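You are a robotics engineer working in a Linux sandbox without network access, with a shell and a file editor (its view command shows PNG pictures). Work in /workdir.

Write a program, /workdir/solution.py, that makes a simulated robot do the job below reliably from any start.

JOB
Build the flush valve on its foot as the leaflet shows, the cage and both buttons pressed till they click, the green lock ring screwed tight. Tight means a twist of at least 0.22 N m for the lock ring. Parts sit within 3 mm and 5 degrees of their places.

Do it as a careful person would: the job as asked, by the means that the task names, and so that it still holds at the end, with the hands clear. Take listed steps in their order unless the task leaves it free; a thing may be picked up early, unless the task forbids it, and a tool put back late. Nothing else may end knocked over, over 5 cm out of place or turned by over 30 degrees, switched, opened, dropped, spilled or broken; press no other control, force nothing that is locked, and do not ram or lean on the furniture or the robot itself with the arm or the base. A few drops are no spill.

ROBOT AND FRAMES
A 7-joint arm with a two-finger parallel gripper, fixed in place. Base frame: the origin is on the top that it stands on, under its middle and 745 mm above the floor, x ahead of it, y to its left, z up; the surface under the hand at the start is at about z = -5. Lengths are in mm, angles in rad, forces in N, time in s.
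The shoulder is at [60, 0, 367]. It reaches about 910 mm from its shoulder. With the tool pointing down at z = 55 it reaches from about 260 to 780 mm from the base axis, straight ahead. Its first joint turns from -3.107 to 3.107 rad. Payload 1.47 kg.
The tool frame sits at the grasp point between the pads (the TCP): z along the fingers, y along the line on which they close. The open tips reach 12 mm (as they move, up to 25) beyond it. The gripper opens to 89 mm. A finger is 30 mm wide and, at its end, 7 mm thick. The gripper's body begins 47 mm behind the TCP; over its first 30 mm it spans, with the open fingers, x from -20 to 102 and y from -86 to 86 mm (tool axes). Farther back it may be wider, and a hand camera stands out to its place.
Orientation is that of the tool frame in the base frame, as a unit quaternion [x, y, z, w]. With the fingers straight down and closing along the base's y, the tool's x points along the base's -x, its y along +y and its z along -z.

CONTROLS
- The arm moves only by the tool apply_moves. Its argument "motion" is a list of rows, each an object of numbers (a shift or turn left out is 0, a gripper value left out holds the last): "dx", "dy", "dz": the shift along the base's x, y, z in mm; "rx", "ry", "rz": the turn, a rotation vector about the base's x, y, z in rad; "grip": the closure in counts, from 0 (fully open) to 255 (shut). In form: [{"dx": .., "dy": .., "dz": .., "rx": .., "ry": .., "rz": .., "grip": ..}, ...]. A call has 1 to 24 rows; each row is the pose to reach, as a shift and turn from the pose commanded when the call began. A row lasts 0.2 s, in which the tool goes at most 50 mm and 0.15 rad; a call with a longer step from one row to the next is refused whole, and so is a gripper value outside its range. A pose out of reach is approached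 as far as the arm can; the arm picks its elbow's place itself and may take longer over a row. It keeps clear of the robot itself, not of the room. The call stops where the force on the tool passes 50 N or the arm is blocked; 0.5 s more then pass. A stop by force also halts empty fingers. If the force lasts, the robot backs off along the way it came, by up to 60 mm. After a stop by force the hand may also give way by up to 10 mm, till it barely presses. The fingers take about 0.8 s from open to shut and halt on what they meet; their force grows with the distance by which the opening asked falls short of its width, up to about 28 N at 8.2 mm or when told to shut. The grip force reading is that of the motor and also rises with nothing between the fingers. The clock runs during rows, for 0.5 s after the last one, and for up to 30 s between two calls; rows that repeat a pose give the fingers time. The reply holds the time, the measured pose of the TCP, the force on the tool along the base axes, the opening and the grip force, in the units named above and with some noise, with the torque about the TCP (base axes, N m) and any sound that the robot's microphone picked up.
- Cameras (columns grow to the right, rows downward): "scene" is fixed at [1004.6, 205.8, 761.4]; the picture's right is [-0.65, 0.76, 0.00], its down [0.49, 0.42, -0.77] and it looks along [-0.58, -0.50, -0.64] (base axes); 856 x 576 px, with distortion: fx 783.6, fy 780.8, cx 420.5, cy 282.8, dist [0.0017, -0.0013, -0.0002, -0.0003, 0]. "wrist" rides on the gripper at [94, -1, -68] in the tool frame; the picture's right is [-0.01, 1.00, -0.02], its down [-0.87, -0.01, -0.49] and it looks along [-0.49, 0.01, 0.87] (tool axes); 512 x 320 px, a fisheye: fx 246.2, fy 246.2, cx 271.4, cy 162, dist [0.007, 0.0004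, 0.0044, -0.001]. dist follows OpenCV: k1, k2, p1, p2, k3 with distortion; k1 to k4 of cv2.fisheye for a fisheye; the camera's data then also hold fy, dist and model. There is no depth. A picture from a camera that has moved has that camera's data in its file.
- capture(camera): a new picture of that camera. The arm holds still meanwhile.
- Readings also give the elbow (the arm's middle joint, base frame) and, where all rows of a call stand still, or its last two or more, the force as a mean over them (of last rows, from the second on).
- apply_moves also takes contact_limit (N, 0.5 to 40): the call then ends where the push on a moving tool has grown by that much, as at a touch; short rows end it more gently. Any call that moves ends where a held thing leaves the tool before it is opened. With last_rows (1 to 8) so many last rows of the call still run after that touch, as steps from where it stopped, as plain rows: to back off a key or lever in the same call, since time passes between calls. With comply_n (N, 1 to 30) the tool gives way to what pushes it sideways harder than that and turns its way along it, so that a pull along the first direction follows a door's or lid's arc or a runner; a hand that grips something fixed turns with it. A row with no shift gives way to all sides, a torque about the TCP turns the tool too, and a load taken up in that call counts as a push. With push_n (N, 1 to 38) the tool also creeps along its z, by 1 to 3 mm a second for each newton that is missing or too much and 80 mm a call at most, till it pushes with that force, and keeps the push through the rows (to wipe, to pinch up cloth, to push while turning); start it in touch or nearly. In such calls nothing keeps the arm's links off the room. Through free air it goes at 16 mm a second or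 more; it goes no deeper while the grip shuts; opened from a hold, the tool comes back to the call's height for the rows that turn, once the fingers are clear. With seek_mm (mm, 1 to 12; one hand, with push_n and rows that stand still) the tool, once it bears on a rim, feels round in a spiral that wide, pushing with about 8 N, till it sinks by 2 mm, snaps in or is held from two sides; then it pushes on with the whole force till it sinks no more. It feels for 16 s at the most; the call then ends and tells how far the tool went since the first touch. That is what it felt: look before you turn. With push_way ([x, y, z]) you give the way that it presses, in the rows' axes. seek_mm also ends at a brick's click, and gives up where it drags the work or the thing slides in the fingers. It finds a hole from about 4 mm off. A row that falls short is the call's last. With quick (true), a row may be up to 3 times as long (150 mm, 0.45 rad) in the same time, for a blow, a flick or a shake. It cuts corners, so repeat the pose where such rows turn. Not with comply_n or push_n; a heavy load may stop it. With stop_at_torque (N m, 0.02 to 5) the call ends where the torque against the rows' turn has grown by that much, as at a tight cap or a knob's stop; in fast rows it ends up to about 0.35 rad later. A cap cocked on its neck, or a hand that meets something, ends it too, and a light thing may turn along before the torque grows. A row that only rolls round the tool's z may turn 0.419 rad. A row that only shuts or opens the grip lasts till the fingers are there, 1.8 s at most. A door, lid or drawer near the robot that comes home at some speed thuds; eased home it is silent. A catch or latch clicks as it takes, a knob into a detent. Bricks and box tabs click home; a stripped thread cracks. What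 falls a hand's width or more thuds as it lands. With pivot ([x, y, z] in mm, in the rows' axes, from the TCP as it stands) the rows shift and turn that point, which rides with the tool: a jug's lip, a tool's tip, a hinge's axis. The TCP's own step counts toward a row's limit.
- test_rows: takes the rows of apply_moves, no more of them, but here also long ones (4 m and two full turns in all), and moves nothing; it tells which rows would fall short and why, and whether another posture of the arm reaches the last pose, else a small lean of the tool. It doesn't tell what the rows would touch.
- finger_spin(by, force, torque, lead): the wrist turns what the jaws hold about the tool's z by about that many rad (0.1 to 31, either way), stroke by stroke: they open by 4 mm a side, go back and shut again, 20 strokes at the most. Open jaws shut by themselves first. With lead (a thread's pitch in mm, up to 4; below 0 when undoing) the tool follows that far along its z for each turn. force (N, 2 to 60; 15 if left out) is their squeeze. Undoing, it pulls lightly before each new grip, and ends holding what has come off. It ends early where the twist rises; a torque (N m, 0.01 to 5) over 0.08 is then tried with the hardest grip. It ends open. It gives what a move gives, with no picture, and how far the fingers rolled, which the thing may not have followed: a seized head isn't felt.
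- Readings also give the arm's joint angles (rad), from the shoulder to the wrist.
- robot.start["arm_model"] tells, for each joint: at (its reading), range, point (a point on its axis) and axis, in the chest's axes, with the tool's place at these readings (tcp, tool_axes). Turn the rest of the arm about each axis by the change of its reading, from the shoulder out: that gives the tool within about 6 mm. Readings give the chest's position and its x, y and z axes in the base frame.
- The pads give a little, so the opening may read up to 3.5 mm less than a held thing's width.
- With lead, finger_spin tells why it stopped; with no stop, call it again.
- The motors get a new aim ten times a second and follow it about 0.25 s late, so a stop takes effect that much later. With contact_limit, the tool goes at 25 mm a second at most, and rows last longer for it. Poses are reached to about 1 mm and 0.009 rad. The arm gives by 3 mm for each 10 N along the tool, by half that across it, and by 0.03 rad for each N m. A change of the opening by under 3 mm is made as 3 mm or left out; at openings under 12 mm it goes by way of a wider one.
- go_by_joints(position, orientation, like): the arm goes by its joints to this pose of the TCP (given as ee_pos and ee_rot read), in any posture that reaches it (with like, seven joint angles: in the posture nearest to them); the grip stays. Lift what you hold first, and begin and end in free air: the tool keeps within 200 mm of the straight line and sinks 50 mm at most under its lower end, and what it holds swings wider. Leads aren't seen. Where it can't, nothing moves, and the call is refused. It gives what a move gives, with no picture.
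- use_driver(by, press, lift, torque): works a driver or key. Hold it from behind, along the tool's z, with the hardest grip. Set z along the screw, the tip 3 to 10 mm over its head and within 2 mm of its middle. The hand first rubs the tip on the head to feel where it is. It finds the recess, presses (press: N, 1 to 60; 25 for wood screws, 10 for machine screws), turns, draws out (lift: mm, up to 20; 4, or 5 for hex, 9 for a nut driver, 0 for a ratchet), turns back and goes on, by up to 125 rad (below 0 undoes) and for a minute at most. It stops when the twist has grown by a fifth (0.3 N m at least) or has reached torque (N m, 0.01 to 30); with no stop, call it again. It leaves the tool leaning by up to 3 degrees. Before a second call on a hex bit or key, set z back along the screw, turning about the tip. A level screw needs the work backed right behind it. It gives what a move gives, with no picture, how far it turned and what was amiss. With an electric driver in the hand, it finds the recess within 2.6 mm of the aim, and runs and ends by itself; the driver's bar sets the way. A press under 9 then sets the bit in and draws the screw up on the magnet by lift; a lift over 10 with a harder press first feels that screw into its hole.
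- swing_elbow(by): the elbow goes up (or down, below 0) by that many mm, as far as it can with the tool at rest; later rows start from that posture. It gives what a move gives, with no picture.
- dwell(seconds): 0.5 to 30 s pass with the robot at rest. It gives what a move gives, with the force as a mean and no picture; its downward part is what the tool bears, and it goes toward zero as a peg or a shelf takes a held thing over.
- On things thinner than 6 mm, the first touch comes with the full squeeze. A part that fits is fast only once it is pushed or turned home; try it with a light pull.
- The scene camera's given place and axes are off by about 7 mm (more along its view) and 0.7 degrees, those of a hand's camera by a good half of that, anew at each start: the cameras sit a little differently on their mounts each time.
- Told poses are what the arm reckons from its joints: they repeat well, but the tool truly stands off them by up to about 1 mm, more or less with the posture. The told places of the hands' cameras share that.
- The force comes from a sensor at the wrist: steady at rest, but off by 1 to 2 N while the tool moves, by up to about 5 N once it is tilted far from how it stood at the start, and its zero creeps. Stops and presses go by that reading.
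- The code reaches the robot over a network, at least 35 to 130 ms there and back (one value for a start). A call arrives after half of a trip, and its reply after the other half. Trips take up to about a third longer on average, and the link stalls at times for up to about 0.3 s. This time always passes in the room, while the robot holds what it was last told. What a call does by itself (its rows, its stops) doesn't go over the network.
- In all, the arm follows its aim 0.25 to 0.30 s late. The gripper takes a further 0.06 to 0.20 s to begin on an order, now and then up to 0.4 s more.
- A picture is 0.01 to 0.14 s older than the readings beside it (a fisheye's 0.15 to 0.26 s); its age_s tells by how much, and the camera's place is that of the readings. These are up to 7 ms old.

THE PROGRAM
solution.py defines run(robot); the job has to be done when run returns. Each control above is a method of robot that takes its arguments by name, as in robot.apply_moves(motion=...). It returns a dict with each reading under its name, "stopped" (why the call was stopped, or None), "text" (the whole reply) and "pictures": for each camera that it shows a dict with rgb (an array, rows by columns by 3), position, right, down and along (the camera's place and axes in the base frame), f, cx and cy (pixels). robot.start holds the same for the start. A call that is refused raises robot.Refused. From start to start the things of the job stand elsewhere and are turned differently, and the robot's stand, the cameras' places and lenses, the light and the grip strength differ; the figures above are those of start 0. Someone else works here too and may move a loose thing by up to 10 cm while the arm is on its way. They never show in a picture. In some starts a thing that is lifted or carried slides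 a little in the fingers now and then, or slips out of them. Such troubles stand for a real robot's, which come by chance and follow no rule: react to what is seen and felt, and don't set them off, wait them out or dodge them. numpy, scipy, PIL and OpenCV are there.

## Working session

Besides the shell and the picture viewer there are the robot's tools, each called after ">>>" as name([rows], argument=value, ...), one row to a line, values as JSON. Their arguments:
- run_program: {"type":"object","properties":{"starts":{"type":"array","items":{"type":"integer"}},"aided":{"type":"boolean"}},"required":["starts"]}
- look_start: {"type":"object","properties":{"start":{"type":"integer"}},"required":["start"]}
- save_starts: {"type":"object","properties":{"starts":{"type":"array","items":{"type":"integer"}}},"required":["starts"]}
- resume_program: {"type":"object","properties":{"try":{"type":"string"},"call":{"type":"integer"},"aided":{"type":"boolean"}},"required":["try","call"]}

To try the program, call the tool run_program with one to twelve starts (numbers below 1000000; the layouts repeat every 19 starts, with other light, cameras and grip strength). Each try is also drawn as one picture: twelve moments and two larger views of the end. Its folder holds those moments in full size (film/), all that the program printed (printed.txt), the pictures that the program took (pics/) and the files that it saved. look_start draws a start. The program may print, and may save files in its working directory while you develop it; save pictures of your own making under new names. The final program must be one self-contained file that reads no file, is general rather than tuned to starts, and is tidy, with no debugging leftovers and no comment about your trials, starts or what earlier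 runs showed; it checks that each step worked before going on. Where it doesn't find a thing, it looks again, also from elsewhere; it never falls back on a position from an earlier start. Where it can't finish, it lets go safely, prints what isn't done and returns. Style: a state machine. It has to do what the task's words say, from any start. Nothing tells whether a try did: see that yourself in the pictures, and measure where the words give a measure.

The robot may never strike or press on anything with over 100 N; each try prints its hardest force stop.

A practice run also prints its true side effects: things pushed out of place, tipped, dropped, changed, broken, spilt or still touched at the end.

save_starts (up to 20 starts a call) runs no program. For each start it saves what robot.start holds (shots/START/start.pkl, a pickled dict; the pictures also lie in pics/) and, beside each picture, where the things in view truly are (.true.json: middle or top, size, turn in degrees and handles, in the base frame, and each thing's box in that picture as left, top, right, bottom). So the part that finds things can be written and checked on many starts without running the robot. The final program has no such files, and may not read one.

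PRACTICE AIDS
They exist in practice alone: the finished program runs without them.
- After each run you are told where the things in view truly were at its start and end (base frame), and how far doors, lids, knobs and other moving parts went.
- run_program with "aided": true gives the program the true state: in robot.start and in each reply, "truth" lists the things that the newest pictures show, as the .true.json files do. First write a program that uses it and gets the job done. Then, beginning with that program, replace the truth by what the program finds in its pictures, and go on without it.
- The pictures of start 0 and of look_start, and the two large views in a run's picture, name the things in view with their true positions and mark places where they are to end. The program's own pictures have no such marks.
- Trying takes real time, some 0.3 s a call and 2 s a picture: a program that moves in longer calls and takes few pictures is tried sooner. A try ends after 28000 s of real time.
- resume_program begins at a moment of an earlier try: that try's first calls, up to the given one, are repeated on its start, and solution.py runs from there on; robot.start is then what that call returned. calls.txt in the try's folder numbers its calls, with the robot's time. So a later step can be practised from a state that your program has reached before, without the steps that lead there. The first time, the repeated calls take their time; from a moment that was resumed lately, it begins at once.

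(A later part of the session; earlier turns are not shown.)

```bash
cd /workdir && cat src/10_geometry.py src/20_shapes.py src/25_parts.py
```

```text
import functools
import itertools
from collections import Counter, namedtuple

import cv2
import numpy as np
from numpy.linalg import inv, norm
from scipy.optimize import least_squares
from scipy.spatial.transform import Rotation

# ---------------------------------------------------------------- geometry

UP = np.array([0.0, 0.0, 1.0])


def unit(v):
    v = np.asarray(v, float)
    return v / (norm(v, axis=-1, keepdims=True) + 1e-12)


def rot(vector):
    return cv2.Rodrigues(np.asarray(vector, float))[0]


def rotvec(matrix):
    return Rotation.from_matrix(matrix).as_rotvec()


def pose(position=(0, 0, 0), axes=None):
    frame = np.eye(4)
    frame[:3, 3] = position
    if axes is not None:
        frame[:3, :3] = axes
    return frame


def apply(frame, points):
    return np.asarray(points, float) @ frame[:3, :3].T + frame[:3, 3]


def shifted(frame, shift):
    return pose(shift) @ frame


def twist(step):
    """The frame made by a shift (first three numbers) and a turn (last three)."""
    return pose(step[:3], rot(step[3:]))


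def spin(angle):
    return pose(axes=rot(UP * angle))


def level(angle):
    return np.array([np.cos(angle), np.sin(angle), 0.0])


def heading(vector):
    return np.arctan2(vector[1], vector[0])


def wrap(angle):
    return (angle + np.pi) % (2 * np.pi) - np.pi


def circle(count):
    return np.arange(count) * 2 * np.pi / count


def between(a, b, share):
    """The frame that share of the way from a to b."""
    turn = rotvec(b[:3, :3] @ a[:3, :3].T)
    return pose(a[:3, 3] + share * (b[:3, 3] - a[:3, 3]), rot(share * turn) @ a[:3, :3])


def apart(a, b):
    """Distance and angle between two frames."""
    return norm(a[:3, 3] - b[:3, 3]), norm(rotvec(b[:3, :3] @ a[:3, :3].T))


def turn_onto(a, b):
    """The least rotation that takes direction a to direction b."""
    axis = np.cross(a, b)
    return rot(unit(axis) * np.arctan2(norm(axis), np.dot(a, b)))


def ramp(value, low, high):
    return np.clip((value - low) / (high - low), 0, 1)


# ------------------------------------------------------------------ shapes

def stations(low, high, gap=2.5):
    count = max(1, int((high - low) / gap + 0.13))
    return low + (np.arange(count) + 0.5) * (high - low) / count


class Round:
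    """A cylinder or tube along z."""

    def __init__(self, colour, radius, z0, z1, bore=0.0, at=(0, 0)):
        self.colour, self.radius, self.z0, self.z1, self.bore = colour, radius, z0, z1, bore
        self.at = np.array([*at, 0.0])

    def hit(self, eye, rays, shrink):
        """How far each ray runs before it meets the solid."""
        eye = eye - self.at
        a = rays[:, 0] ** 2 + rays[:, 1] ** 2 + 1e-12
        middle = -(rays[:, :2] @ eye[:2]) / a
        miss = eye[:2] @ eye[:2] - a * middle ** 2
        outer = np.sqrt(np.maximum((self.radius - shrink) ** 2 - miss, 0) / a)
        t0 = (self.z0 + shrink - eye[2]) / (rays[:, 2] + 1e-12)
        t1 = (self.z1 - shrink - eye[2]) / (rays[:, 2] + 1e-12)
        near = np.maximum(np.minimum(t0, t1), middle - outer)
        far = np.minimum(np.maximum(t0, t1), middle + outer)
        if self.bore:
            inner = np.sqrt(np.maximum((self.bore + shrink) ** 2 - miss, 0) / a)
            near = np.where(abs(near - middle) < inner, middle + inner, near)
        return np.where((near < far) & (far > 0), near, np.inf)

    def edges(self, eye):
        """Points on the rims and on the outline seen from eye, with their tangents."""
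        for radius in filter(None, (self.radius, self.bore)):
            angle = circle(int(12 + 2 * radius + 0.37))
            out = np.c_[np.cos(angle), np.sin(angle), 0 * angle]
            for z in (self.z0, self.z1):
                yield self.at + radius * out + z * UP, np.c_[-out[:, 1], out[:, 0], 0 * angle]
        toward = (eye - self.at)[:2]
        spread = np.arccos(min(1.0, self.radius / (norm(toward) + 1e-9)))
        z = stations(self.z0, self.z1)[:, None]
        for side in (-spread, spread):
            yield self.at + self.radius * level(heading(toward) + side) + z * UP, 0 * z + UP

    def distance(self, points):
        r = np.hypot(points[..., 0] - self.at[0], points[..., 1] - self.at[1]) - self.radius
        z = np.maximum(self.z0 - points[..., 2], points[..., 2] - self.z1)
        return np.hypot(np.maximum(r, 0), np.maximum(z, 0)) + np.minimum(np.maximum(r, z), 0)


class Block:
    """A box, given by its spans along the axes of a frame."""

    def __init__(self, colour, x, y, z, frame=None):
        self.colour = colour
        self.low, self.high = np.array([x, y, z], float).T
        self.frame = np.eye(4) if frame is None else frame
        self.back = inv(self.frame)

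    def hit(self, eye, rays, shrink):
        eye, rays = apply(self.back, eye), rays @ self.frame[:3, :3] + 1e-12
        t0, t1 = (self.low + shrink - eye) / rays, (self.high - shrink - eye) / rays
        near, far = np.minimum(t0, t1).max(1), np.maximum(t0, t1).min(1)
        return np.where((near < far) & (far > 0), near, np.inf)

    def edges(self, eye):
        for axis in range(3):
            length = self.high[axis] - self.low[axis]
            run = stations(self.low[axis], self.high[axis], max(2.5, length / 40))
            others = [i for i in range(3) if i != axis]
            corners = list(itertools.product(*zip(self.low[others], self.high[others])))
            points = np.zeros((4 * len(run), 3))
            points[:, axis] = np.tile(run, 4)
            points[:, others] = np.repeat(corners, len(run), 0)
            yield apply(self.frame, points), 0 * points + self.frame[:3, axis]

    def distance(self, points):
        points = apply(self.back, points)
        out = np.maximum(self.low - points, points - self.high)
        return norm(np.maximum(out, 0), axis=-1) + np.minimum(out.max(-1), 0)


class Shape:
    """A rigid thing made of coloured solids."""

    def __init__(self, *solids):
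        self.solids = solids
        points = self.edges(np.array([1e3, 0, 0]))[0]
        self.low, self.high = points.min(0), points.max(0)
        self.middle = (self.low + self.high) / 2
        self.span = norm(points - self.middle, axis=1).max()

    def edges(self, eye):
        points, tangents = zip(*(edge for solid in self.solids for edge in solid.edges(eye)))
        return np.concatenate(points), np.concatenate(tangents)

    def hits(self, frame, eye, rays, shrink=0.0):
        """Ray lengths to each solid (rows), with the shape placed at frame."""
        eye, rays = (eye - frame[:3, 3]) @ frame[:3, :3], rays @ frame[:3, :3]
        return np.array([solid.hit(eye, rays, shrink) for solid in self.solids])

    def outline(self, frame, eye):
        """Edge points and tangents (own frame), and how plainly each shows from eye."""
        points, tangents = self.edges(apply(inv(frame), eye))
        sight = apply(frame, points) - eye
        behind = self.hits(frame, eye, unit(sight), 0.1).min(0) - norm(sight, axis=1)
        return points, tangents, (behind > 0) * np.where(behind > 2.5, 1.0, 0.55)

    def distance(self, frame, points):
        points = (points - frame[:3, 3]) @ frame[:3, :3]
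        return np.min([solid.distance(points) for solid in self.solids], axis=0)


# A part's origin is in its underside; z is its axis and x points to its notch, rib or sockets.
SOCKETS = {"full flush button": (44.0, -11.5), "half flush button": (44.0, 11.5)}
NOTCH = Shape(Block("grey", (30.7, 38.7), (3.5, 6.7), (23.5, 35)),
              Block("grey", (30.7, 38.7), (-6.7, -3.5), (23.5, 35)))
PIN_TOP = 72
SHAPES = {
    "foot": Shape(
        Block("wood", (-59, 59), (-63, 63), (0, 18)), *NOTCH.solids,
        Round("grey", 39.5, 18, 23.5, 24), Round("grey", 25, 23.5, 32, 20.4),
        Round("black", 24, 18, 23.5), Round("grey", 5.1, 23.5, 71),
        *[Round("grey", 3.8, 17, 18.3, at=(x, y)) for x in (-50.2, 50.2) for y in (-54.2, 54.2)]),
    "valve seal": Shape(Round("red", 24, 0, 2.6, 5.5), Round("red", 8.7, 2.6, 15, 5.5)),
    "overflow tube": Shape(
        Round("white", 22, 0.5, 3, 9.3), Round("white", 14, 3, 104, 9.3),
        Round("white", 18, 26, 28.5)),
    "float": Shape(Round("blue", 24, 1, 27, 14.7)),
    "valve cage": Shape(
        Round("grey", 28.8, 0, 11.7, 25.7), Round("grey", 29, 37.9, 79.3, 26),
        Round("grey", 28.5, 76, 79, 16), Round("grey", 18.5, 79.3, 108, 14.9),
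        Block("yellow", (28, 35.4), (-2.5, 2.5), (0, 89)),
        *[Block("grey", (26, 28), (-7.3, 7.3), (11.7, 37.9), spin(a)) for a in circle(4)]),
    "button bracket": Shape(
        Round("black", 27, 0, 8, 19.7), Block("black", (23, 48), (-15, 15), (0, 7.9)),
        *[Round("black", 8.1, 0, 12.5, at=at) for at in SOCKETS.values()],
        Round("white", 8.2, 12.5, 20, 5.8, SOCKETS["full flush button"]),
        Round("green", 8.2, 12.5, 20, 5.8, SOCKETS["half flush button"])),
    "lock ring": Shape(Round("green", 24.5, 0.3, 23.5, 19.6)),
    "full flush button": Shape(Round("white", 4, 0.3, 52.2), Round("white", 10.9, 52.2, 63)),
    "half flush button": Shape(Round("green", 4, 0.3, 52.2), Round("green", 7.8, 52.2, 63.2)),
    "button stand": Shape(
        Block("wood", (-50, 50), (-24, 24), (0, 26)),
        *[Round("hole", 5, 25, 26.3, at=(x, 0)) for x in (-25, 25)]),
}
PAGE = pose(axes=rot([0, -np.pi / 6, 0]))
SHAPES["leaflet"] = Shape(Block("white", (-1.5, 0), (-210, 210), (0, 306), PAGE),
                          Block("white", (-193, -1), (-210, 210), (0, 1)))
# The coloured patches of the leaflet's drawings: colour, place across and up the page.
PRINT = [("red", -55, 261), ("red", -80, 202), ("blue", 107, 261), ("blue", 81, 215),
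         ("green", -55, 129), ("green", 81, 100), ("green", -81, 72)]
WALL = Shape(Block("grey", (-400, -215), (-900, 900), (0, 1200)))
PEDESTAL = Shape(
    Block("black", (-140, 141), (-131, 221), (74, 100)), Round("grey", 117, -10, 74),
    Round("white", 64, 100, 430, at=(60, 0)), Round("black", 40, 100, 1200, at=(-100, 170)))


def lying(height, rise, roll=0.0):
    """A part on its side, with its axis rising by that angle toward +x."""
    return pose(height * UP, rot([0, np.pi / 2 - rise, 0])) @ spin(roll)


# How a thing is looked for: its colour, the radius of a patch of it, and its ways to rest.
Look = namedtuple("Look", "colour size rests")
STANDING = np.eye(4)
LOOKS = {
    "foot": Look("grey", 36, [STANDING]),
    "valve seal": Look("red", 22, [STANDING]),
    "float": Look("blue", 24, [STANDING, lying(24, 0)]),
    "lock ring": Look("green", 26, [STANDING, lying(25, 0)]),
    "valve cage": Look("grey", 36, [lying(29, 0), STANDING]),
    "overflow tube": Look("white", 22, [STANDING, lying(22, -0.08)]),
    "button bracket": Look("black", 28, [STANDING]),
    "half flush button": Look("green", 14, [lying(4, 0.08)]),
    "full flush button": Look("white", 14, [lying(4, 0.135)]),
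    "button stand": Look("hole", 7, [STANDING]),
}
KEYED = ("foot", "valve cage", "button bracket", "button stand")


def upright(frame):
    return frame[2, 2] > 0.8
```

```bash
cd /workdir && cat src/27_body.py src/30_view.py
```

```text
# --------------------------------------------------------- the robot's body

WIDE = 88.9
SHOULDER = np.array([60.0, 0.0, 367.0])


def tip_length(opening):
    """How far the finger tips stand beyond the TCP."""
    return float(np.interp(opening, [0, 19, 33, 47, 61, 75, WIDE],
                           [24.8, 25.6, 25.0, 23.5, 21.1, 17.6, 12.4]))


def hand_shape(opening):
    half, tip = opening / 2, tip_length(opening)
    fingers = [Block("black", x, y, z, spin(side)) for side in (0, np.pi) for x, y, z in (
        ((-16, 16), (half, half + 7), (tip - 42, tip)),
        ((-10, 10), (half + 7, half + 15), (tip - 50, tip - 7)),
        ((-15, 15), (half / 2 + 4, half + 24), (-50, tip - 42)))]
    return Shape(*fingers)


@functools.lru_cache(None)
def hand_balls(opening):
    """Balls (x, y, z, radius in the tool frame) that stand for the fingers and for the rest."""
    half, tip = opening / 2, tip_length(opening)
    finger = [(x, half + 3.5, tip - z, 3.5) for x in (-12.5, -4, 4, 12.5) for z in (3.5, 13, 25, 38)]
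    finger += [(x, half + 8, tip - z, 7) for x in (-3, 3) for z in (14, 28, 42)]
    finger += [(0, half + 16, tip - 56, 14), (0, half + 30, tip - 75, 18)]
    finger += [(0, y, -68, 21) for y in (10, 32)]
    rest = [(0, 22, -92, 38), (0, 14, -125, 44), (42, 10, -98, 28), (0, 0, -165, 46),
            (0, 0, -205, 48), (0, 0, -250, 55)]
    finger, rest = (np.r_[balls, np.multiply(balls, (1, -1, 1, 1))] for balls in (finger, rest))
    return finger, np.r_[rest * (-1, 1, 1, 1), [(94, 0, -82, 31), (62, 0, -108, 22)]]


def rod(start, end, radius):
    frame = pose(start, turn_onto(UP, unit(end - start + 1e-3)))
    return Shape(Round("white", radius, -0.8 * radius, norm(end - start) + 0.8 * radius)), frame


class Kinematics:
    def __init__(self, start):
        model = start["arm_model"]
        chest = np.array(start["chest position"], float)
        self.rest = np.array(model["at"])
        self.low, self.high = np.array(model["range"]).T
        self.points, self.axes = chest + model["point"], unit(model["axis"])
        self.tool = pose(chest + model["tcp"], np.array(model["tool_axes"]).T)
        self.skew = [np.cross(np.eye(3), axis) for axis in self.axes]

    def forward(self, joints):
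        """Tool frames, joint points and joint axes for rows of joint angles."""
        joints = np.atleast_2d(joints)
        frames = np.tile(np.eye(4), (len(joints), 1, 1))
        turn, shift, points, axes = frames[:, :3, :3], frames[:, :3, 3], [], []
        for j, skew in enumerate(self.skew):
            points.append(turn @ self.points[j] + shift)
            axes.append(turn @ self.axes[j])
            angle = (joints[:, j] - self.rest[j])[:, None, None]
            turn = turn @ (np.eye(3) + np.sin(angle) * skew + (1 - np.cos(angle)) * (skew @ skew))
            shift = points[-1] - turn @ self.points[j]
        frames[:, :3, :3], frames[:, :3, 3] = turn, shift
        return frames @ self.tool, np.stack(points, 1), np.stack(axes, 1)

    def inverse(self, frames, seed=None):
        """Joint angles for these tool frames, and whether each is reached."""
        frames = np.reshape(frames, (-1, 4, 4))
        joints = np.zeros((len(frames), 7)) + ([0, 0.2, 0, 1.9, 0, 1.1, 0] if seed is None else seed)
        if seed is None:
            joints[:, 0] = heading((frames[:, :3, 3] - 200 * frames[:, :3, 2] - SHOULDER).T)
            local = self.forward(joints)[0][:, :3, :2].transpose(0, 2, 1) @ frames[:, :3, :2]
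            joints[:, 6] = np.arctan2(local[:, 1, 0] - local[:, 0, 1], local[:, 0, 0] + local[:, 1, 1])
        ease = np.array([1, 1, 0.3, 1, 1, 1, 1])
        busy = np.ones(len(frames), bool)
        for _ in range(40):
            tools, points, axes = self.forward(joints[busy])
            miss = np.c_[(frames[busy, :3, 3] - tools[:, :3, 3]) / 300,
                         rotvec(frames[busy, :3, :3] @ tools[:, :3, :3].transpose(0, 2, 1))]
            slopes = np.dstack([np.cross(axes, tools[:, None, :3, 3] - points) / 300, axes])
            slopes *= ease[:, None]
            damped = slopes.transpose(0, 2, 1) @ slopes + 1e-3 * np.eye(6)
            step = ease * (slopes @ np.linalg.solve(damped, miss[..., None]))[..., 0]
            joints[busy] += step / np.maximum(1, abs(step).max(1, keepdims=True) / 0.4)
            joints[:, 6] = wrap(joints[:, 6])
            joints[:, :6] = joints[:, :6].clip(self.low[:6], self.high[:6])
            busy[busy] = norm(miss, axis=1) > 5e-4
            if not busy.any():
                break
        return joints, ~busy

    @staticmethod
    def strain(joints):
        """How awkward each posture is: near a joint's end, folded up or stretched out."""
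        return (8 * ramp(abs(joints[:, 6]), 2.3, 2.95) ** 3 + 50 * (abs(joints[:, 6]) > 2.92)
                + 3 * ramp(-joints[:, 3], -0.85, -0.45) ** 2 + 8 * ramp(joints[:, 3], 2.8, 3.15) ** 2
                + 3 * ramp(abs(joints[:, 4]), 0.9, 2.6) ** 2 + 3 * ramp(joints[:, 5], 2.0, 2.9) ** 2)

    def balls(self, joints):
        """Balls around the wrist, the forearm and the elbow, and those around the upper arm."""
        _, points, axes = self.forward(joints)
        fore = [points[:, 4] - back * axes[:, 4] for back in range(0, 360, 50)] + [points[:, 3]]
        upper = [points[:, 1] + up * axes[:, 2] for up in range(0, 300, 50)]
        return np.stack(fore, 1), np.stack(upper, 1)

    def silhouette(self, joints):
        """Generous stand-ins for the arm, to blank it out of the scene picture."""
        (tool,), (p,), (a,) = self.forward(joints)
        hand = Shape(Block("white", (-62, 42), (-60, 60), (-160, -40)),
                     Block("black", (-24, 24), (-95, 95), (-90, 32)),
                     Block("black", (30, 120), (-22, 22), (-130, -55)))
        return [rod(p[1], p[2], 85), rod(p[1] - 45 * a[1], p[1] + 60 * a[1], 75),
                rod(p[3] - 60 * a[3], p[3] + 60 * a[3], 70), rod(p[4] - 300 * a[4], p[4], 70),
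                rod(p[5], p[6] - 105 * a[6], 65), rod(p[6] - 105 * a[6], p[6], 52), (hand, tool)]


# ------------------------------------------------------------------ vision

def camera_frame(picture):
    u, _, v = np.linalg.svd(np.c_[picture["right"], picture["down"], picture["along"]])
    return pose(picture["position"], u @ v)


class Mount:
    """How far a camera truly sits from its told place."""

    def __init__(self):
        self.error = np.zeros(6)


class View:
    """One picture with its camera; hiders are the robot's own (shape, frame) pairs."""

    def __init__(self, picture, mount, hiders=()):
        self.rgb = np.asarray(picture["rgb"], np.float32)
        self.told, self.mount, self.hiders = camera_frame(picture), mount, list(hiders)
        self.focal = np.array([picture["f"], picture.get("fy", picture["f"])])
        self.centre = np.array([picture["cx"], picture["cy"]])
        self.fisheye = picture.get("model") == "fisheye"
        self.dist = np.array(picture.get("dist", np.zeros(5)), float)
        self.size = np.array(self.rgb.shape[1::-1])
        self.masks = {}
        opponent = np.array([[0.3, 0.5, 0.2], [1.0, -1.0, 0.0], [0.5, 0.5, -1.0]], np.float32)
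        self.tones = cv2.GaussianBlur(self.rgb, (0, 0), 0.6) @ opponent.T

    @property
    def frame(self):
        return self.told @ twist(self.mount.error)

    def doubt(self, frame):
        """How far off, in mm, a place may be that was measured in this picture."""
        return norm(frame[:3, 3] - self.frame[:3, 3]) / 150

    def project(self, points, frame=None):
        frame = self.frame if frame is None else frame
        local = (np.asarray(points, float) - frame[:3, 3]) @ frame[:3, :3]
        x, y, z = np.moveaxis(local, -1, 0)
        k = self.dist
        if self.fisheye:
            r = np.hypot(x, y) + 1e-9
            angle = np.arctan2(r, z)
            gain = angle * np.polyval([*k[3::-1], 1], np.minimum(angle, 1.3) ** 2) / r
            u, v = x * gain, y * gain
        else:
            x, y = x / np.maximum(z, 1), y / np.maximum(z, 1)
            r2 = np.minimum(x * x + y * y, 2)
            gain = np.polyval([k[4], k[1], k[0], 1], r2)
            u = x * gain + 2 * k[2] * x * y + k[3] * (r2 + 2 * x * x)
            v = y * gain + 2 * k[3] * x * y + k[2] * (r2 + 2 * y * y)
        return np.stack([u, v], -1) * self.focal + self.centre

    def rays(self, pixels):
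        flat = ((np.asarray(pixels, float) - self.centre) / self.focal).reshape(-1, 1, 2)
        undo = cv2.fisheye.undistortPoints if self.fisheye else cv2.undistortPoints
        flat = undo(flat, np.eye(3), self.dist)[:, 0]
        return unit(np.c_[flat, np.ones(len(flat))]) @ self.frame[:3, :3].T

    def on_level(self, pixels, z):
        """Where the rays of these pixels reach height z."""
        eye, rays = self.frame[:3, 3], self.rays(pixels)
        return eye + rays * ((z - eye[2]) / np.minimum(rays[:, 2], -1e-3))[:, None]

    def inside(self, pixels, margin=3):
        good = ((pixels > margin) & (pixels < self.size - 1 - margin)).all(-1)
        if self.fisheye:
            good &= norm((pixels - self.centre) / self.focal, axis=-1) < 1.0
        return good

    def shows(self, points, others=()):
        """Which points lie in the picture and are hidden by nothing that is known."""
        eye = self.frame[:3, 3]
        reach, rays = norm(points - eye, axis=1), unit(points - eye)
        good = self.inside(self.project(points))
        for shape, frame in (*others, *self.hiders):
            good[good] = shape.hits(frame, eye, rays[good], -0.5).min(0) > reach[good] - 2
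        return good

    def outline(self, shape, frame, others=()):
        """Like Shape.outline, without what is hidden or outside the picture."""
        points, tangents, plain = shape.outline(frame, self.frame[:3, 3])
        plain[plain > 0] *= self.shows(apply(frame, points[plain > 0]), others)
        return points, tangents, plain

    def find_edges(self, points, tangents, reach):
        """For each model point: the likeliest picture edge across it, its normal and weight."""
        pixels = self.project(points)
        along = unit(self.project(points + 0.2 * tangents) - pixels)
        normal = along[:, ::-1] * [1, -1]
        offsets = np.arange(-reach - 1, reach + 1.1, 0.5)
        grid = pixels[:, None] + offsets[:, None] * normal[:, None]
        profile = sum(cv2.remap(self.tones, (grid + s * along[:, None]).astype(np.float32), None,
                                cv2.INTER_CUBIC, borderMode=cv2.BORDER_REPLICATE)
                      for s in (-1.2, 0, 1.2)) / 3
        slope = norm(profile[:, 2:] - profile[:, :-2], axis=2)
        before, peak, after = slope[:, :-2], slope[:, 1:-1], slope[:, 2:]
        floor = 3.0 + 0.02 * profile[:, 2:-2, 0]
        merit = np.sqrt(ramp(peak / floor, 1, 7)) * (peak >= before) * (peak > after)
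        best = np.arange(len(points)), (merit * np.exp(-(offsets[2:-2] / reach) ** 2)).argmax(1)
        bend = np.minimum(before[best] - 2 * peak[best] + after[best], -1e-6)
        offset = offsets[2:-2][best[1]] + np.clip((before[best] - after[best]) / bend, -1, 1) / 4
        return pixels + offset[:, None] * normal, normal, merit[best]

    def colours(self):
        """How much each pixel looks like each of the parts' colours, from 0 to 1."""
        rgb = cv2.GaussianBlur(self.rgb, (0, 0), 0.8)
        light, logs = rgb.mean(2), np.log(rgb + 8)
        red, blue = logs[..., 0] - logs[..., 1], logs[..., 2] - logs[..., 1]
        tint, warmth = np.dstack([red, blue]), red - blue
        rows, columns = np.mgrid[2:self.size[1]:6, 2:self.size[0]:6].reshape(2, -1)
        spots = self.on_level(np.c_[columns, rows], 0)
        lit = light[rows, columns] > 70
        near = lit & (norm(spots - SHOULDER * [1, 1, 0], axis=1) < 900) & (spots[:, 0] > 0)
        tints, warmths = tint[rows, columns], warmth[rows, columns]
        near = near if near.sum() > 200 else np.ones_like(near)
        wood = near & (warmths >= np.percentile(warmths[near], 85) * 0.72 - 1e-3)
        table = np.median(tints[wood], 0)
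        pale = lit & (warmths < 0.5 * (table[0] - table[1])) & (norm(tints, axis=1) < 0.18)
        white = np.median(tints[pale], 0) if pale.sum() > 150 else 0.12 * table
        paleness = (table - tint) @ (table - white) / max(norm(table - white) ** 2, 0.01)
        shade = light / np.median(light[rows, columns][wood])
        bare = (ramp(-abs(paleness), -0.85, -0.6) * (shade > 0.6)).astype(np.float32)
        sheen = cv2.blur(bare * paleness, (91, 91)) / (cv2.blur(bare, (91, 91)) + 0.05)
        paleness = (paleness - sheen) / np.maximum(1 - sheen, 0.6)
        red, blue = red - white[0], blue - white[1]
        maps = {"red": ramp(red + np.minimum(blue, 0) / 3, 0.42, 0.62),
                "blue": ramp(blue - red, 0.2, 0.45) * ramp(blue, -0.05, 0.1),
                "green": ramp(-red, 0.06, 0.22) * ramp(-blue, -0.05, 0.1),
                "yellow": ramp(table[1] - white[1] - blue, 0.3, 0.6) * ramp(shade, 0.15, 0.3)}
        plain = 1 - np.maximum.reduce([maps[name] for name in ("red", "blue", "green")])
        neutral = ramp(paleness, 0.3, 0.65) * plain
        maps["yellow"] *= plain
        maps["black"] = plain * np.maximum(ramp(-shade, -0.5, -0.28),
                                           neutral * ramp(-shade, -0.8, -0.55))
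        maps["grey"] = np.maximum(neutral, 0.5 * plain * ramp(-shade, -0.35, -0.2))
        maps["white"] = np.maximum(neutral * ramp(shade, 0.35, 0.7),
                                   ramp(paleness, 0.15, 0.4) * ramp(shade, 1.15, 1.3) * plain)
        rings = [cv2.circle(np.zeros((33, 33), np.uint8), (16, 16), r, 1) for r in (7, 11, 16)]
        around = np.max([cv2.erode(light, ring) for ring in rings], axis=0)
        maps["hole"] = ramp(1 - light / (around + 1), 0.15, 0.4) * ramp(around, 50, 80)
        return {name: value.astype(np.float32) for name, value in maps.items()}

    def grain(self):
        """The edge direction at each pixel, as a doubled angle, scaled by the edge's strength."""
        dx = cv2.Sobel(self.tones, cv2.CV_32F, 1, 0) / 8
        dy = cv2.Sobel(self.tones, cv2.CV_32F, 0, 1) / 8
        field = np.dstack([(dx * dx - dy * dy).sum(2), (2 * dx * dy).sum(2)])
        field = cv2.GaussianBlur(field, (0, 0), 0.8)
        strength = np.sqrt(norm(field, axis=2)) / (2.5 + 0.015 * self.tones[..., 0])
        return (unit(field) * ramp(strength, 0.6, 2)[..., None]).astype(np.float32)

    def covered(self, others):
        """Which pixels show the robot or one of these known things."""
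        eye, key = self.frame[:3, 3], self.frame.tobytes()
        if key not in self.masks:
            rows, columns = np.mgrid[0:self.size[1]:2, 0:self.size[0]:2]
            self.masks = {key: self.rays(np.dstack([columns, rows]) + 0.5).reshape(*rows.shape, 3)}
        rays = self.masks[key]
        total = np.zeros(rays.shape[:2], bool)
        for shape, frame in (*others, *self.hiders):
            key = shape, frame.tobytes()
            if key not in self.masks:
                toward = apply(frame, shape.middle) - eye
                gap = toward @ toward - (shape.span + 4) ** 2
                mask = rays @ toward > (np.sqrt(gap) if gap > 0 else -np.inf)
                hits = shape.hits(frame, eye, rays[mask], -2.0)
                mask[mask] = np.isfinite(hits[[s.colour != "wood" for s in shape.solids]]).any(0)
                self.masks[key] = mask
            total |= self.masks[key]
        return cv2.resize(total.astype(np.float32), tuple(self.size))
```

```bash
cd /workdir && cat src/35_fit.py src/40_world.py
```

```text
class Fit:
    """A shape to be fitted to views; slack is how freely it may shift and turn in axes."""

    def __init__(self, shape, frame, views, slack, axes=None, others=()):
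        self.shape, self.frame, self.views, self.others = shape, frame, views, others
        self.slack = np.array(slack, float) + 1e-5
        self.axes = np.eye(3) if axes is None else axes
        self.moved = np.zeros(6)
        self.support = self.seen = 0.0

    @property
    def pivot(self):
        return apply(self.frame, self.shape.middle * UP)

    def move(self, step):
        self.moved += step
        about = pose(self.pivot, self.axes)
        self.frame = about @ twist(step) @ inv(about) @ self.frame


def refine(fits, reaches=(5, 4, 3, 2, 2), mount=None):
    """Pull the shapes' edges onto the pictures' edges; a given mount is corrected along."""
    slack = np.concatenate([[5, 5, 6, 0.012, 0.012, 0.012]] + [fit.slack for fit in fits])
    for reach in reaches:
        rows, gaps, weights = [], [], []
        for number, fit in enumerate(fits, 1):
            fit.seen = agreed = 0.0
            for view in fit.views:
                points, tangents, plain = view.outline(fit.shape, fit.frame, fit.others)
                shown = plain > 0
                if shown.sum() < 6:
                    continue
                points = apply(fit.frame, points[shown])
                edge, normal, merit = view.find_edges(
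                    points, tangents[shown] @ fit.frame[:3, :3].T, reach)
                pixels = view.project(points + np.eye(4, 3, -1)[:, None] * 0.01)
                slope = ((pixels[1:] - pixels[0]) * normal).sum(2).T / 0.01
                row = np.zeros((len(points), len(slack)))
                row[:, 6 * number:6 * number + 6] = np.c_[
                    slope @ fit.axes, np.cross(points - fit.pivot, slope) @ fit.axes]
                if view.mount is mount:
                    eye, axes = view.frame[:3, 3], view.frame[:3, :3]
                    row[:, :6] = -np.c_[slope @ axes, np.cross(points - eye, slope) @ axes]
                rows.append(row)
                gaps.append(((edge - pixels[0]) * normal).sum(1))
                weights.append((merit * plain[shown]) ** 2)
                fit.seen += (plain ** 2).sum()
                agreed += (plain[shown] ** 2 * merit * (abs(gaps[-1]) < 1.2)).sum()
            fit.support = agreed / max(fit.seen, 10)
        if not rows:
            return
        rows, gaps, weights = map(np.concatenate, (rows, gaps, weights))
        moved = np.concatenate([mount.error if mount else np.zeros(6)] + [f.moved for f in fits])
        step = np.zeros(len(slack))
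        for scale in (1.0, 0.5, 0.3):
            trust = weights / (1 + ((gaps - rows @ step) / (scale * reach)) ** 2)
            step = np.linalg.solve(rows.T @ (rows * trust[:, None]) + np.diag(slack ** -2.0),
                                   rows.T @ (gaps * trust) - moved / slack ** 2)
        if mount:
            mount.error = mount.error + step[:6]
        for fit, part in zip(fits, step[6:].reshape(-1, 6)):
            fit.move(part)


def match(view, shape, frames, reach, others=()):
    """Slide the shape's colours and edges, in each of frames, over the picture by up to
    reach mm. Gives the best likeness (1 at most) and that frame, shifted on its level."""
    eye, middle = view.frame[:3, 3], apply(frames[0], shape.middle)
    pixel = view.project(middle)
    if not view.inside(pixel, -15):
        return 0.0, frames[0]
    scale = view.focal[0] / max(norm(middle - eye), 2 * shape.span)
    stride = max(1.0, shape.span * scale / 24)
    half, slide = int(1.2 * shape.span * scale / stride) + 5, int(reach * scale / stride) + 1
    steps = np.arange(-half - slide, half + slide + 1) * stride
    grid = (np.dstack(np.meshgrid(steps, steps)) + pixel).astype(np.float32)
    rays = view.rays(grid[slide:-slide, slide:-slide])

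    def cut(image):
        return cv2.remap(image, grid, None, cv2.INTER_LINEAR)

    def overlap(image, stencil):
        return cv2.matchTemplate(image, stencil.astype(np.float32), cv2.TM_CCORR)

    free = (1 - cut(view.covered(others))) * view.inside(grid, 0)
    names = sorted({solid.colour for solid in shape.solids} - {"wood"})
    labels = np.array([[*names, "wood"].index(solid.colour) for solid in shape.solids])
    maps = [cut(view.colours[name]) * free for name in names]
    grain = cut(cv2.GaussianBlur(view.grain, (0, 0), 0.7 * stride)) * (0.9 + 0.3 * stride)
    grain = (grain * (free / np.maximum(norm(grain, axis=2), 1))[..., None]).astype(np.float32)
    best = 0.0, frames[0]
    for frame in frames:
        hits = shape.hits(frame, eye, rays)
        drawn = np.where(np.isfinite(hits.min(0)), labels[hits.argmin(0)], len(names))
        drawn = drawn.reshape(2 * half + 1, -1)
        body = (drawn < len(names)).astype(np.uint8)
        halo = cv2.dilate(body, np.ones((7, 7))) - cv2.dilate(body, np.ones((3, 3)))
        areas = np.array([overlap(free, drawn == i).clip(0.1) for i in range(len(names))])
        filled = np.array([overlap(image, drawn == i) for i, image in enumerate(maps)])
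        fill = (filled * areas ** -0.4).sum(0) / (areas ** 0.6).sum(0)
        spill = overlap(maps[areas.sum((1, 2)).argmax()], halo) / (overlap(free, halo) + 1)

        points, tangents, plain = shape.outline(frame, eye)
        points, tangents, plain = points[plain > 0], tangents[plain > 0], plain[plain > 0]
        spots, ahead = view.project(apply(frame, [points, points + 0.2 * tangents]))
        angle = 2 * heading((ahead - spots).T)
        columns, rows = ((spots - pixel) / stride + half).round().clip(0, 2 * half).astype(int).T
        lines = np.zeros((*drawn.shape, 3))
        lines[rows, columns] = np.c_[-np.cos(angle), -np.sin(angle), 1 + 0 * angle] * plain[:, None]
        edges = overlap(grain, lines[..., :2]) / (overlap(free, lines[..., 2]) + 3)

        likeness = np.sqrt(np.maximum(fill - 0.6 * spill, 0) * ramp(edges, 0, 0.85)
                           * ramp(areas.sum(0) / (body.sum() + 1), 0.05, 0.8))
        row, column = np.unravel_index(likeness.argmax(), likeness.shape)
        if likeness[row, column] > best[0]:
            spot = view.on_level(pixel + stride * (np.array([column, row]) - slide), middle[2])[0]
            best = float(likeness[row, column]), shifted(frame, spot - middle)
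    return best


def blobs(view, colour, size, z, count, others=()):
    """Pixels of the plainest patches of a colour, of about that radius in mm at height z."""
    steps = np.arange(-950, 950, size / 2.5)
    spots = np.dstack(np.meshgrid(steps[steps > -350], steps, z)) + SHOULDER * [1, 1, 0]
    pixels = view.project(spots).astype(np.float32)
    image = cv2.blur(view.colours[colour] * (1 - view.covered(others)), (3, 3))
    chart = cv2.remap(image, pixels, None, cv2.INTER_LINEAR, borderMode=cv2.BORDER_REPLICATE)
    chart = cv2.GaussianBlur(chart, (0, 0), 1.5)
    around = np.sort([np.roll(chart, (7 * level(angle)[:2]).round().astype(int), (0, 1))
                      for angle in circle(10)], axis=0)
    patch = chart - around[3:9].mean(0)
    peaks = (patch >= cv2.dilate(patch, np.ones((7, 7)))) & (patch > 0.1) & view.inside(pixels)
    peaks &= norm(spots - SHOULDER, axis=2) < 1000
    return pixels[peaks][np.argsort(-patch[peaks])[:count]]


class World:
    """What is known of where things are."""

    def __init__(self):
        self.table = -5.0
        self.places = {}
        self.doubt = {}
        self.overview = None
        self.ground = [SHOULDER[:2]]

    def others(self, *left_out):
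        return [(SHAPES[name], frame) for name, frame in self.places.items()
                if name not in left_out]

    def put(self, name, frame, doubt):
        self.places[name], self.doubt[name] = frame, doubt
        if doubt < 3 or name == "leaflet":
            self.ground.append(frame[:2, 3])

    def gap(self, centres, radii, left_out=()):
        """For each row of balls, the least distance to the things on the table."""
        things = [(SHAPES[name], frame, self.doubt[name]) for name, frame in self.places.items()
                  if name not in left_out]
        if "leaflet" in self.places:
            things.append((WALL, self.places["leaflet"], 0))
        least = np.full(centres.shape[:-1], 60.0)
        radii = np.broadcast_to(radii, least.shape)
        for shape, frame, doubt in things:
            near = norm(centres - apply(frame, shape.middle), axis=-1) < shape.span + radii + 60
            distance = shape.distance(frame, centres[near]) - radii[near] - doubt
            least[near] = np.minimum(least[near], distance)
        return least.min(-1)

    def free_spots(self, name, near):
        """A few roomy spots of bare table in easy reach, with a cost for each."""
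        spots = np.array([(SHOULDER + reach * level(angle)) * (1, 1, 0) + self.table * UP
                          for reach in range(290, 590, 30) for angle in circle(90)])
        hull = cv2.convexHull(np.array(self.ground, np.float32))
        spots = spots[[cv2.pointPolygonTest(hull, spot[:2], True) > -60 for spot in spots]]
        columns = spots[:, None] + np.outer([10, 60, 110], UP)
        room = np.minimum(self.gap(columns, 55, [name]),
                          PEDESTAL.distance(np.eye(4), columns).min(1) - 80)
        around = [reach * level(angle) for reach in (15, 30, 45, 60) for angle in circle(16)]
        patches = (spots[:, None] + around).reshape(-1, 3)
        view = self.overview
        clutter = np.maximum.reduce([norm(view.grain, axis=2), *view.colours.values()])
        clutter = cv2.remap(clutter, view.project(patches).astype(np.float32).reshape(len(spots), -1, 2),
                            None, cv2.INTER_LINEAR)
        clutter = np.where(view.shows(patches, self.others()).reshape(clutter.shape), clutter, 0.35)
        cost = (5 * ramp(-room, -45, 0) ** 2 + np.maximum(-room, 0) + 5 * clutter.mean(1)
                + (norm(spots - near, axis=1) + norm(spots - self.places["foot"][:3, 3], axis=1)) / 300)
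        chosen = []
        for index in np.argsort(cost):
            if len(chosen) < 3 and all(norm(spots[index] - spots[i]) > 70 for i in chosen):
                chosen.append(index)
        return spots[chosen], cost[chosen] - cost.min()

    @staticmethod
    def turned(name, frame, angles):
        """The frame turned about the upright through the thing's middle."""
        if upright(frame) and name not in KEYED:
            return [frame]
        middle = pose(apply(frame, SHAPES[name].middle))
        return [middle @ spin(angle) @ inv(middle) @ frame for angle in angles]

    def resting_fit(self, name, frame, views):
        """A fit that lets the thing move only as it can on the table."""
        if upright(frame):
            slack, axes = [15, 15, 0, 0, 0, 0.5 * (name in KEYED)], None
        else:
            slack = [15, 15, 0, 0.5 * (name in KEYED), 0, 0.5]
            axes = rot(UP * heading(frame[:3, 2]))
        return Fit(SHAPES[name], frame, views, slack, axes, self.others(name))

    def home_in(self, view, name, frames, reach):
        """The best place near these frames, with how well it agrees with the picture."""
        shape, others = SHAPES[name], self.others(name)
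        likeness, frame = match(view, shape, frames, reach, others)
        if likeness < 0.25:
            return 0.0, frame
        frames = self.turned(name, frame, np.linspace(-0.12, 0.12, 5))
        likeness, frame = match(view, shape, frames, 8, others)
        if name == "valve cage" and not upright(frame):
            frames = [frame @ spin(angle) for angle in circle(20)]
            likeness, frame = match(view, shape, frames, 4, others)
        fit = self.resting_fit(name, frame, [view])
        refine([fit], (4, 3, 2, 2) if view.fisheye else (2, 2))
        return likeness * ramp(fit.support, 0.1, 0.55), fit.frame

    def search(self, view, name):
        """The best place for the thing anywhere in the picture."""
        shape, look, others = SHAPES[name], LOOKS[name], self.others(name)
        found = []
        for pixel in blobs(view, look.colour, look.size, self.table + 15, 10, others):
            for rest in look.rests:
                middle = apply(rest, shape.middle)
                spot = view.on_level(pixel, self.table + middle[2])[0]
                frames = self.turned(name, shifted(rest, spot - middle), circle(19))
                likeness, frame = match(view, shape, frames, 0.7 * shape.span + 8, others)
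                found.append((likeness, frame, 1.0 if rest is look.rests[0] else 0.85))
        best = 0.0, None
        for _, frame, odds in sorted(found, key=lambda item: -item[0])[:3]:
            score, frame = self.home_in(view, name, self.turned(name, frame, circle(36)), 12)
            if score * odds > best[0]:
                best = score * odds, frame
        return best

    def share_seen(self, view, name):
        """How much of the thing, at its known place, the picture should show."""
        shape = SHAPES[name]
        points = apply(self.places[name], shape.edges(UP * 1e3)[0][::5])
        return view.shows(points, self.others(name)).mean()

    def find_leaflet(self, view):
        """Find the leaflet by the coloured patches of its drawings."""
        patches = apply(PAGE, [(0, y, z) for _, y, z in PRINT])
        paper = apply(PAGE, [(0, y, z) for y in (-200, -120, -40, 40, 120, 200)
                             for z in (10, 140, 295)])
        turns = np.array([rot(UP * angle) for angle in circle(180)])
        frames = []
        for (colour, _, _), patch in zip(PRINT, patches):
            mask = (view.colours[colour] > 0.5).astype(np.uint8)
            _, _, stats, centres = cv2.connectedComponentsWithStats(mask)
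            for centre in centres[np.argsort(-stats[:, 4])[1:16]]:
                spot = view.on_level(centre, self.table + patch[2])[0]
                frames += [pose(spot - turn @ patch, turn) for turn in turns]
        if not frames:
            return False
        frames = np.array(frames)

        def sample(colour, points):
            world = np.einsum("nij,pj->npi", frames[:, :3, :3], points) + frames[:, None, :3, 3]
            image = cv2.GaussianBlur(view.colours[colour], (0, 0), 2)
            return cv2.remap(image, view.project(world).astype(np.float32), None,
                             cv2.INTER_LINEAR).mean(1)

        score = np.mean([sample(p[0], patch[None]) for p, patch in zip(PRINT, patches)], axis=0)
        score *= np.sqrt(sample("white", paper))
        fit = Fit(SHAPES["leaflet"], frames[score.argmax()], [view], [9, 9, 0.3, 0, 0, 0.1])
        refine([fit], (6, 4, 3, 2))
        if score.max() > 0.33 and fit.support > 0.25:
            self.put("leaflet", shifted(fit.frame, UP * (self.table - fit.frame[2, 3])), 8)
        return "leaflet" in self.places

    def track(self, view, names):
        """Check the known ones of these things against the picture."""
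        for name in [name for name in names if name in self.places]:
            frame = self.places[name]
            doubt, share = view.doubt(frame), self.share_seen(view, name)
            if share < 0.45 or (view.fisheye and doubt > 2.8):
                continue
            score, seen = self.home_in(view, name, [frame], 6 + 1.5 * max(doubt, self.doubt[name]))
            log("track", "w" if view.fisheye else "s", name, "share", share, "score", score, "at", apply(seen, SHAPES[name].middle), "moved", apart(seen, frame)[0])  #DBG
            if score < 0.35:
                if share > 0.75:
                    del self.places[name]
            elif doubt < self.doubt[name] + 0.5 or apart(seen, frame)[0] > 2 * doubt:
                self.put(name, seen, doubt)

    def survey(self, view, names):
        """Track these things and look for those whose place is unknown."""
        self.track(view, names)
        for needed in (0.65, 0.45):
            for name in names:
                if name not in self.places:
                    score, frame = self.search(view, name)
                    if score > needed and not (view.fisheye and view.doubt(frame) > 4.5):
                        log("found", "w" if view.fisheye else "s", name, score, apply(frame, SHAPES[name].middle))  #DBG
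                        self.put(name, frame, view.doubt(frame))

    def align(self, view, rough):
        """Correct a fixed camera, and the rough places seen by it, from those now known well."""
        middles = {name: apply(frame, SHAPES[name].middle) for name, frame in rough.items()}
        pixels = {name: view.project(middle, view.told) for name, middle in middles.items()}
        sure = [name for name in rough if name in self.places and self.doubt[name] < 3]
        points = np.array([apply(self.places[name], SHAPES[name].middle) for name in sure])

        def misses(error):
            seen = view.project(points, view.told @ twist(error)) - [pixels[name] for name in sure]
            return np.r_[seen.ravel(), error / [7, 7, 12, 0.012, 0.012, 0.012]]

        view.mount.error = least_squares(misses, view.mount.error, loss="soft_l1", x_scale="jac").x
        for name in set(rough) & set(self.places) - set(sure):
            middle = apply(self.places[name], SHAPES[name].middle)
            self.places[name] = shifted(self.places[name],
                                        view.on_level(pixels[name], middle[2])[0] - middle)
        self.find_leaflet(view)

    def set_table(self, height):
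        for name, frame in self.places.items():
            self.places[name] = shifted(frame, (height - self.table) * UP)
        self.table = height
```

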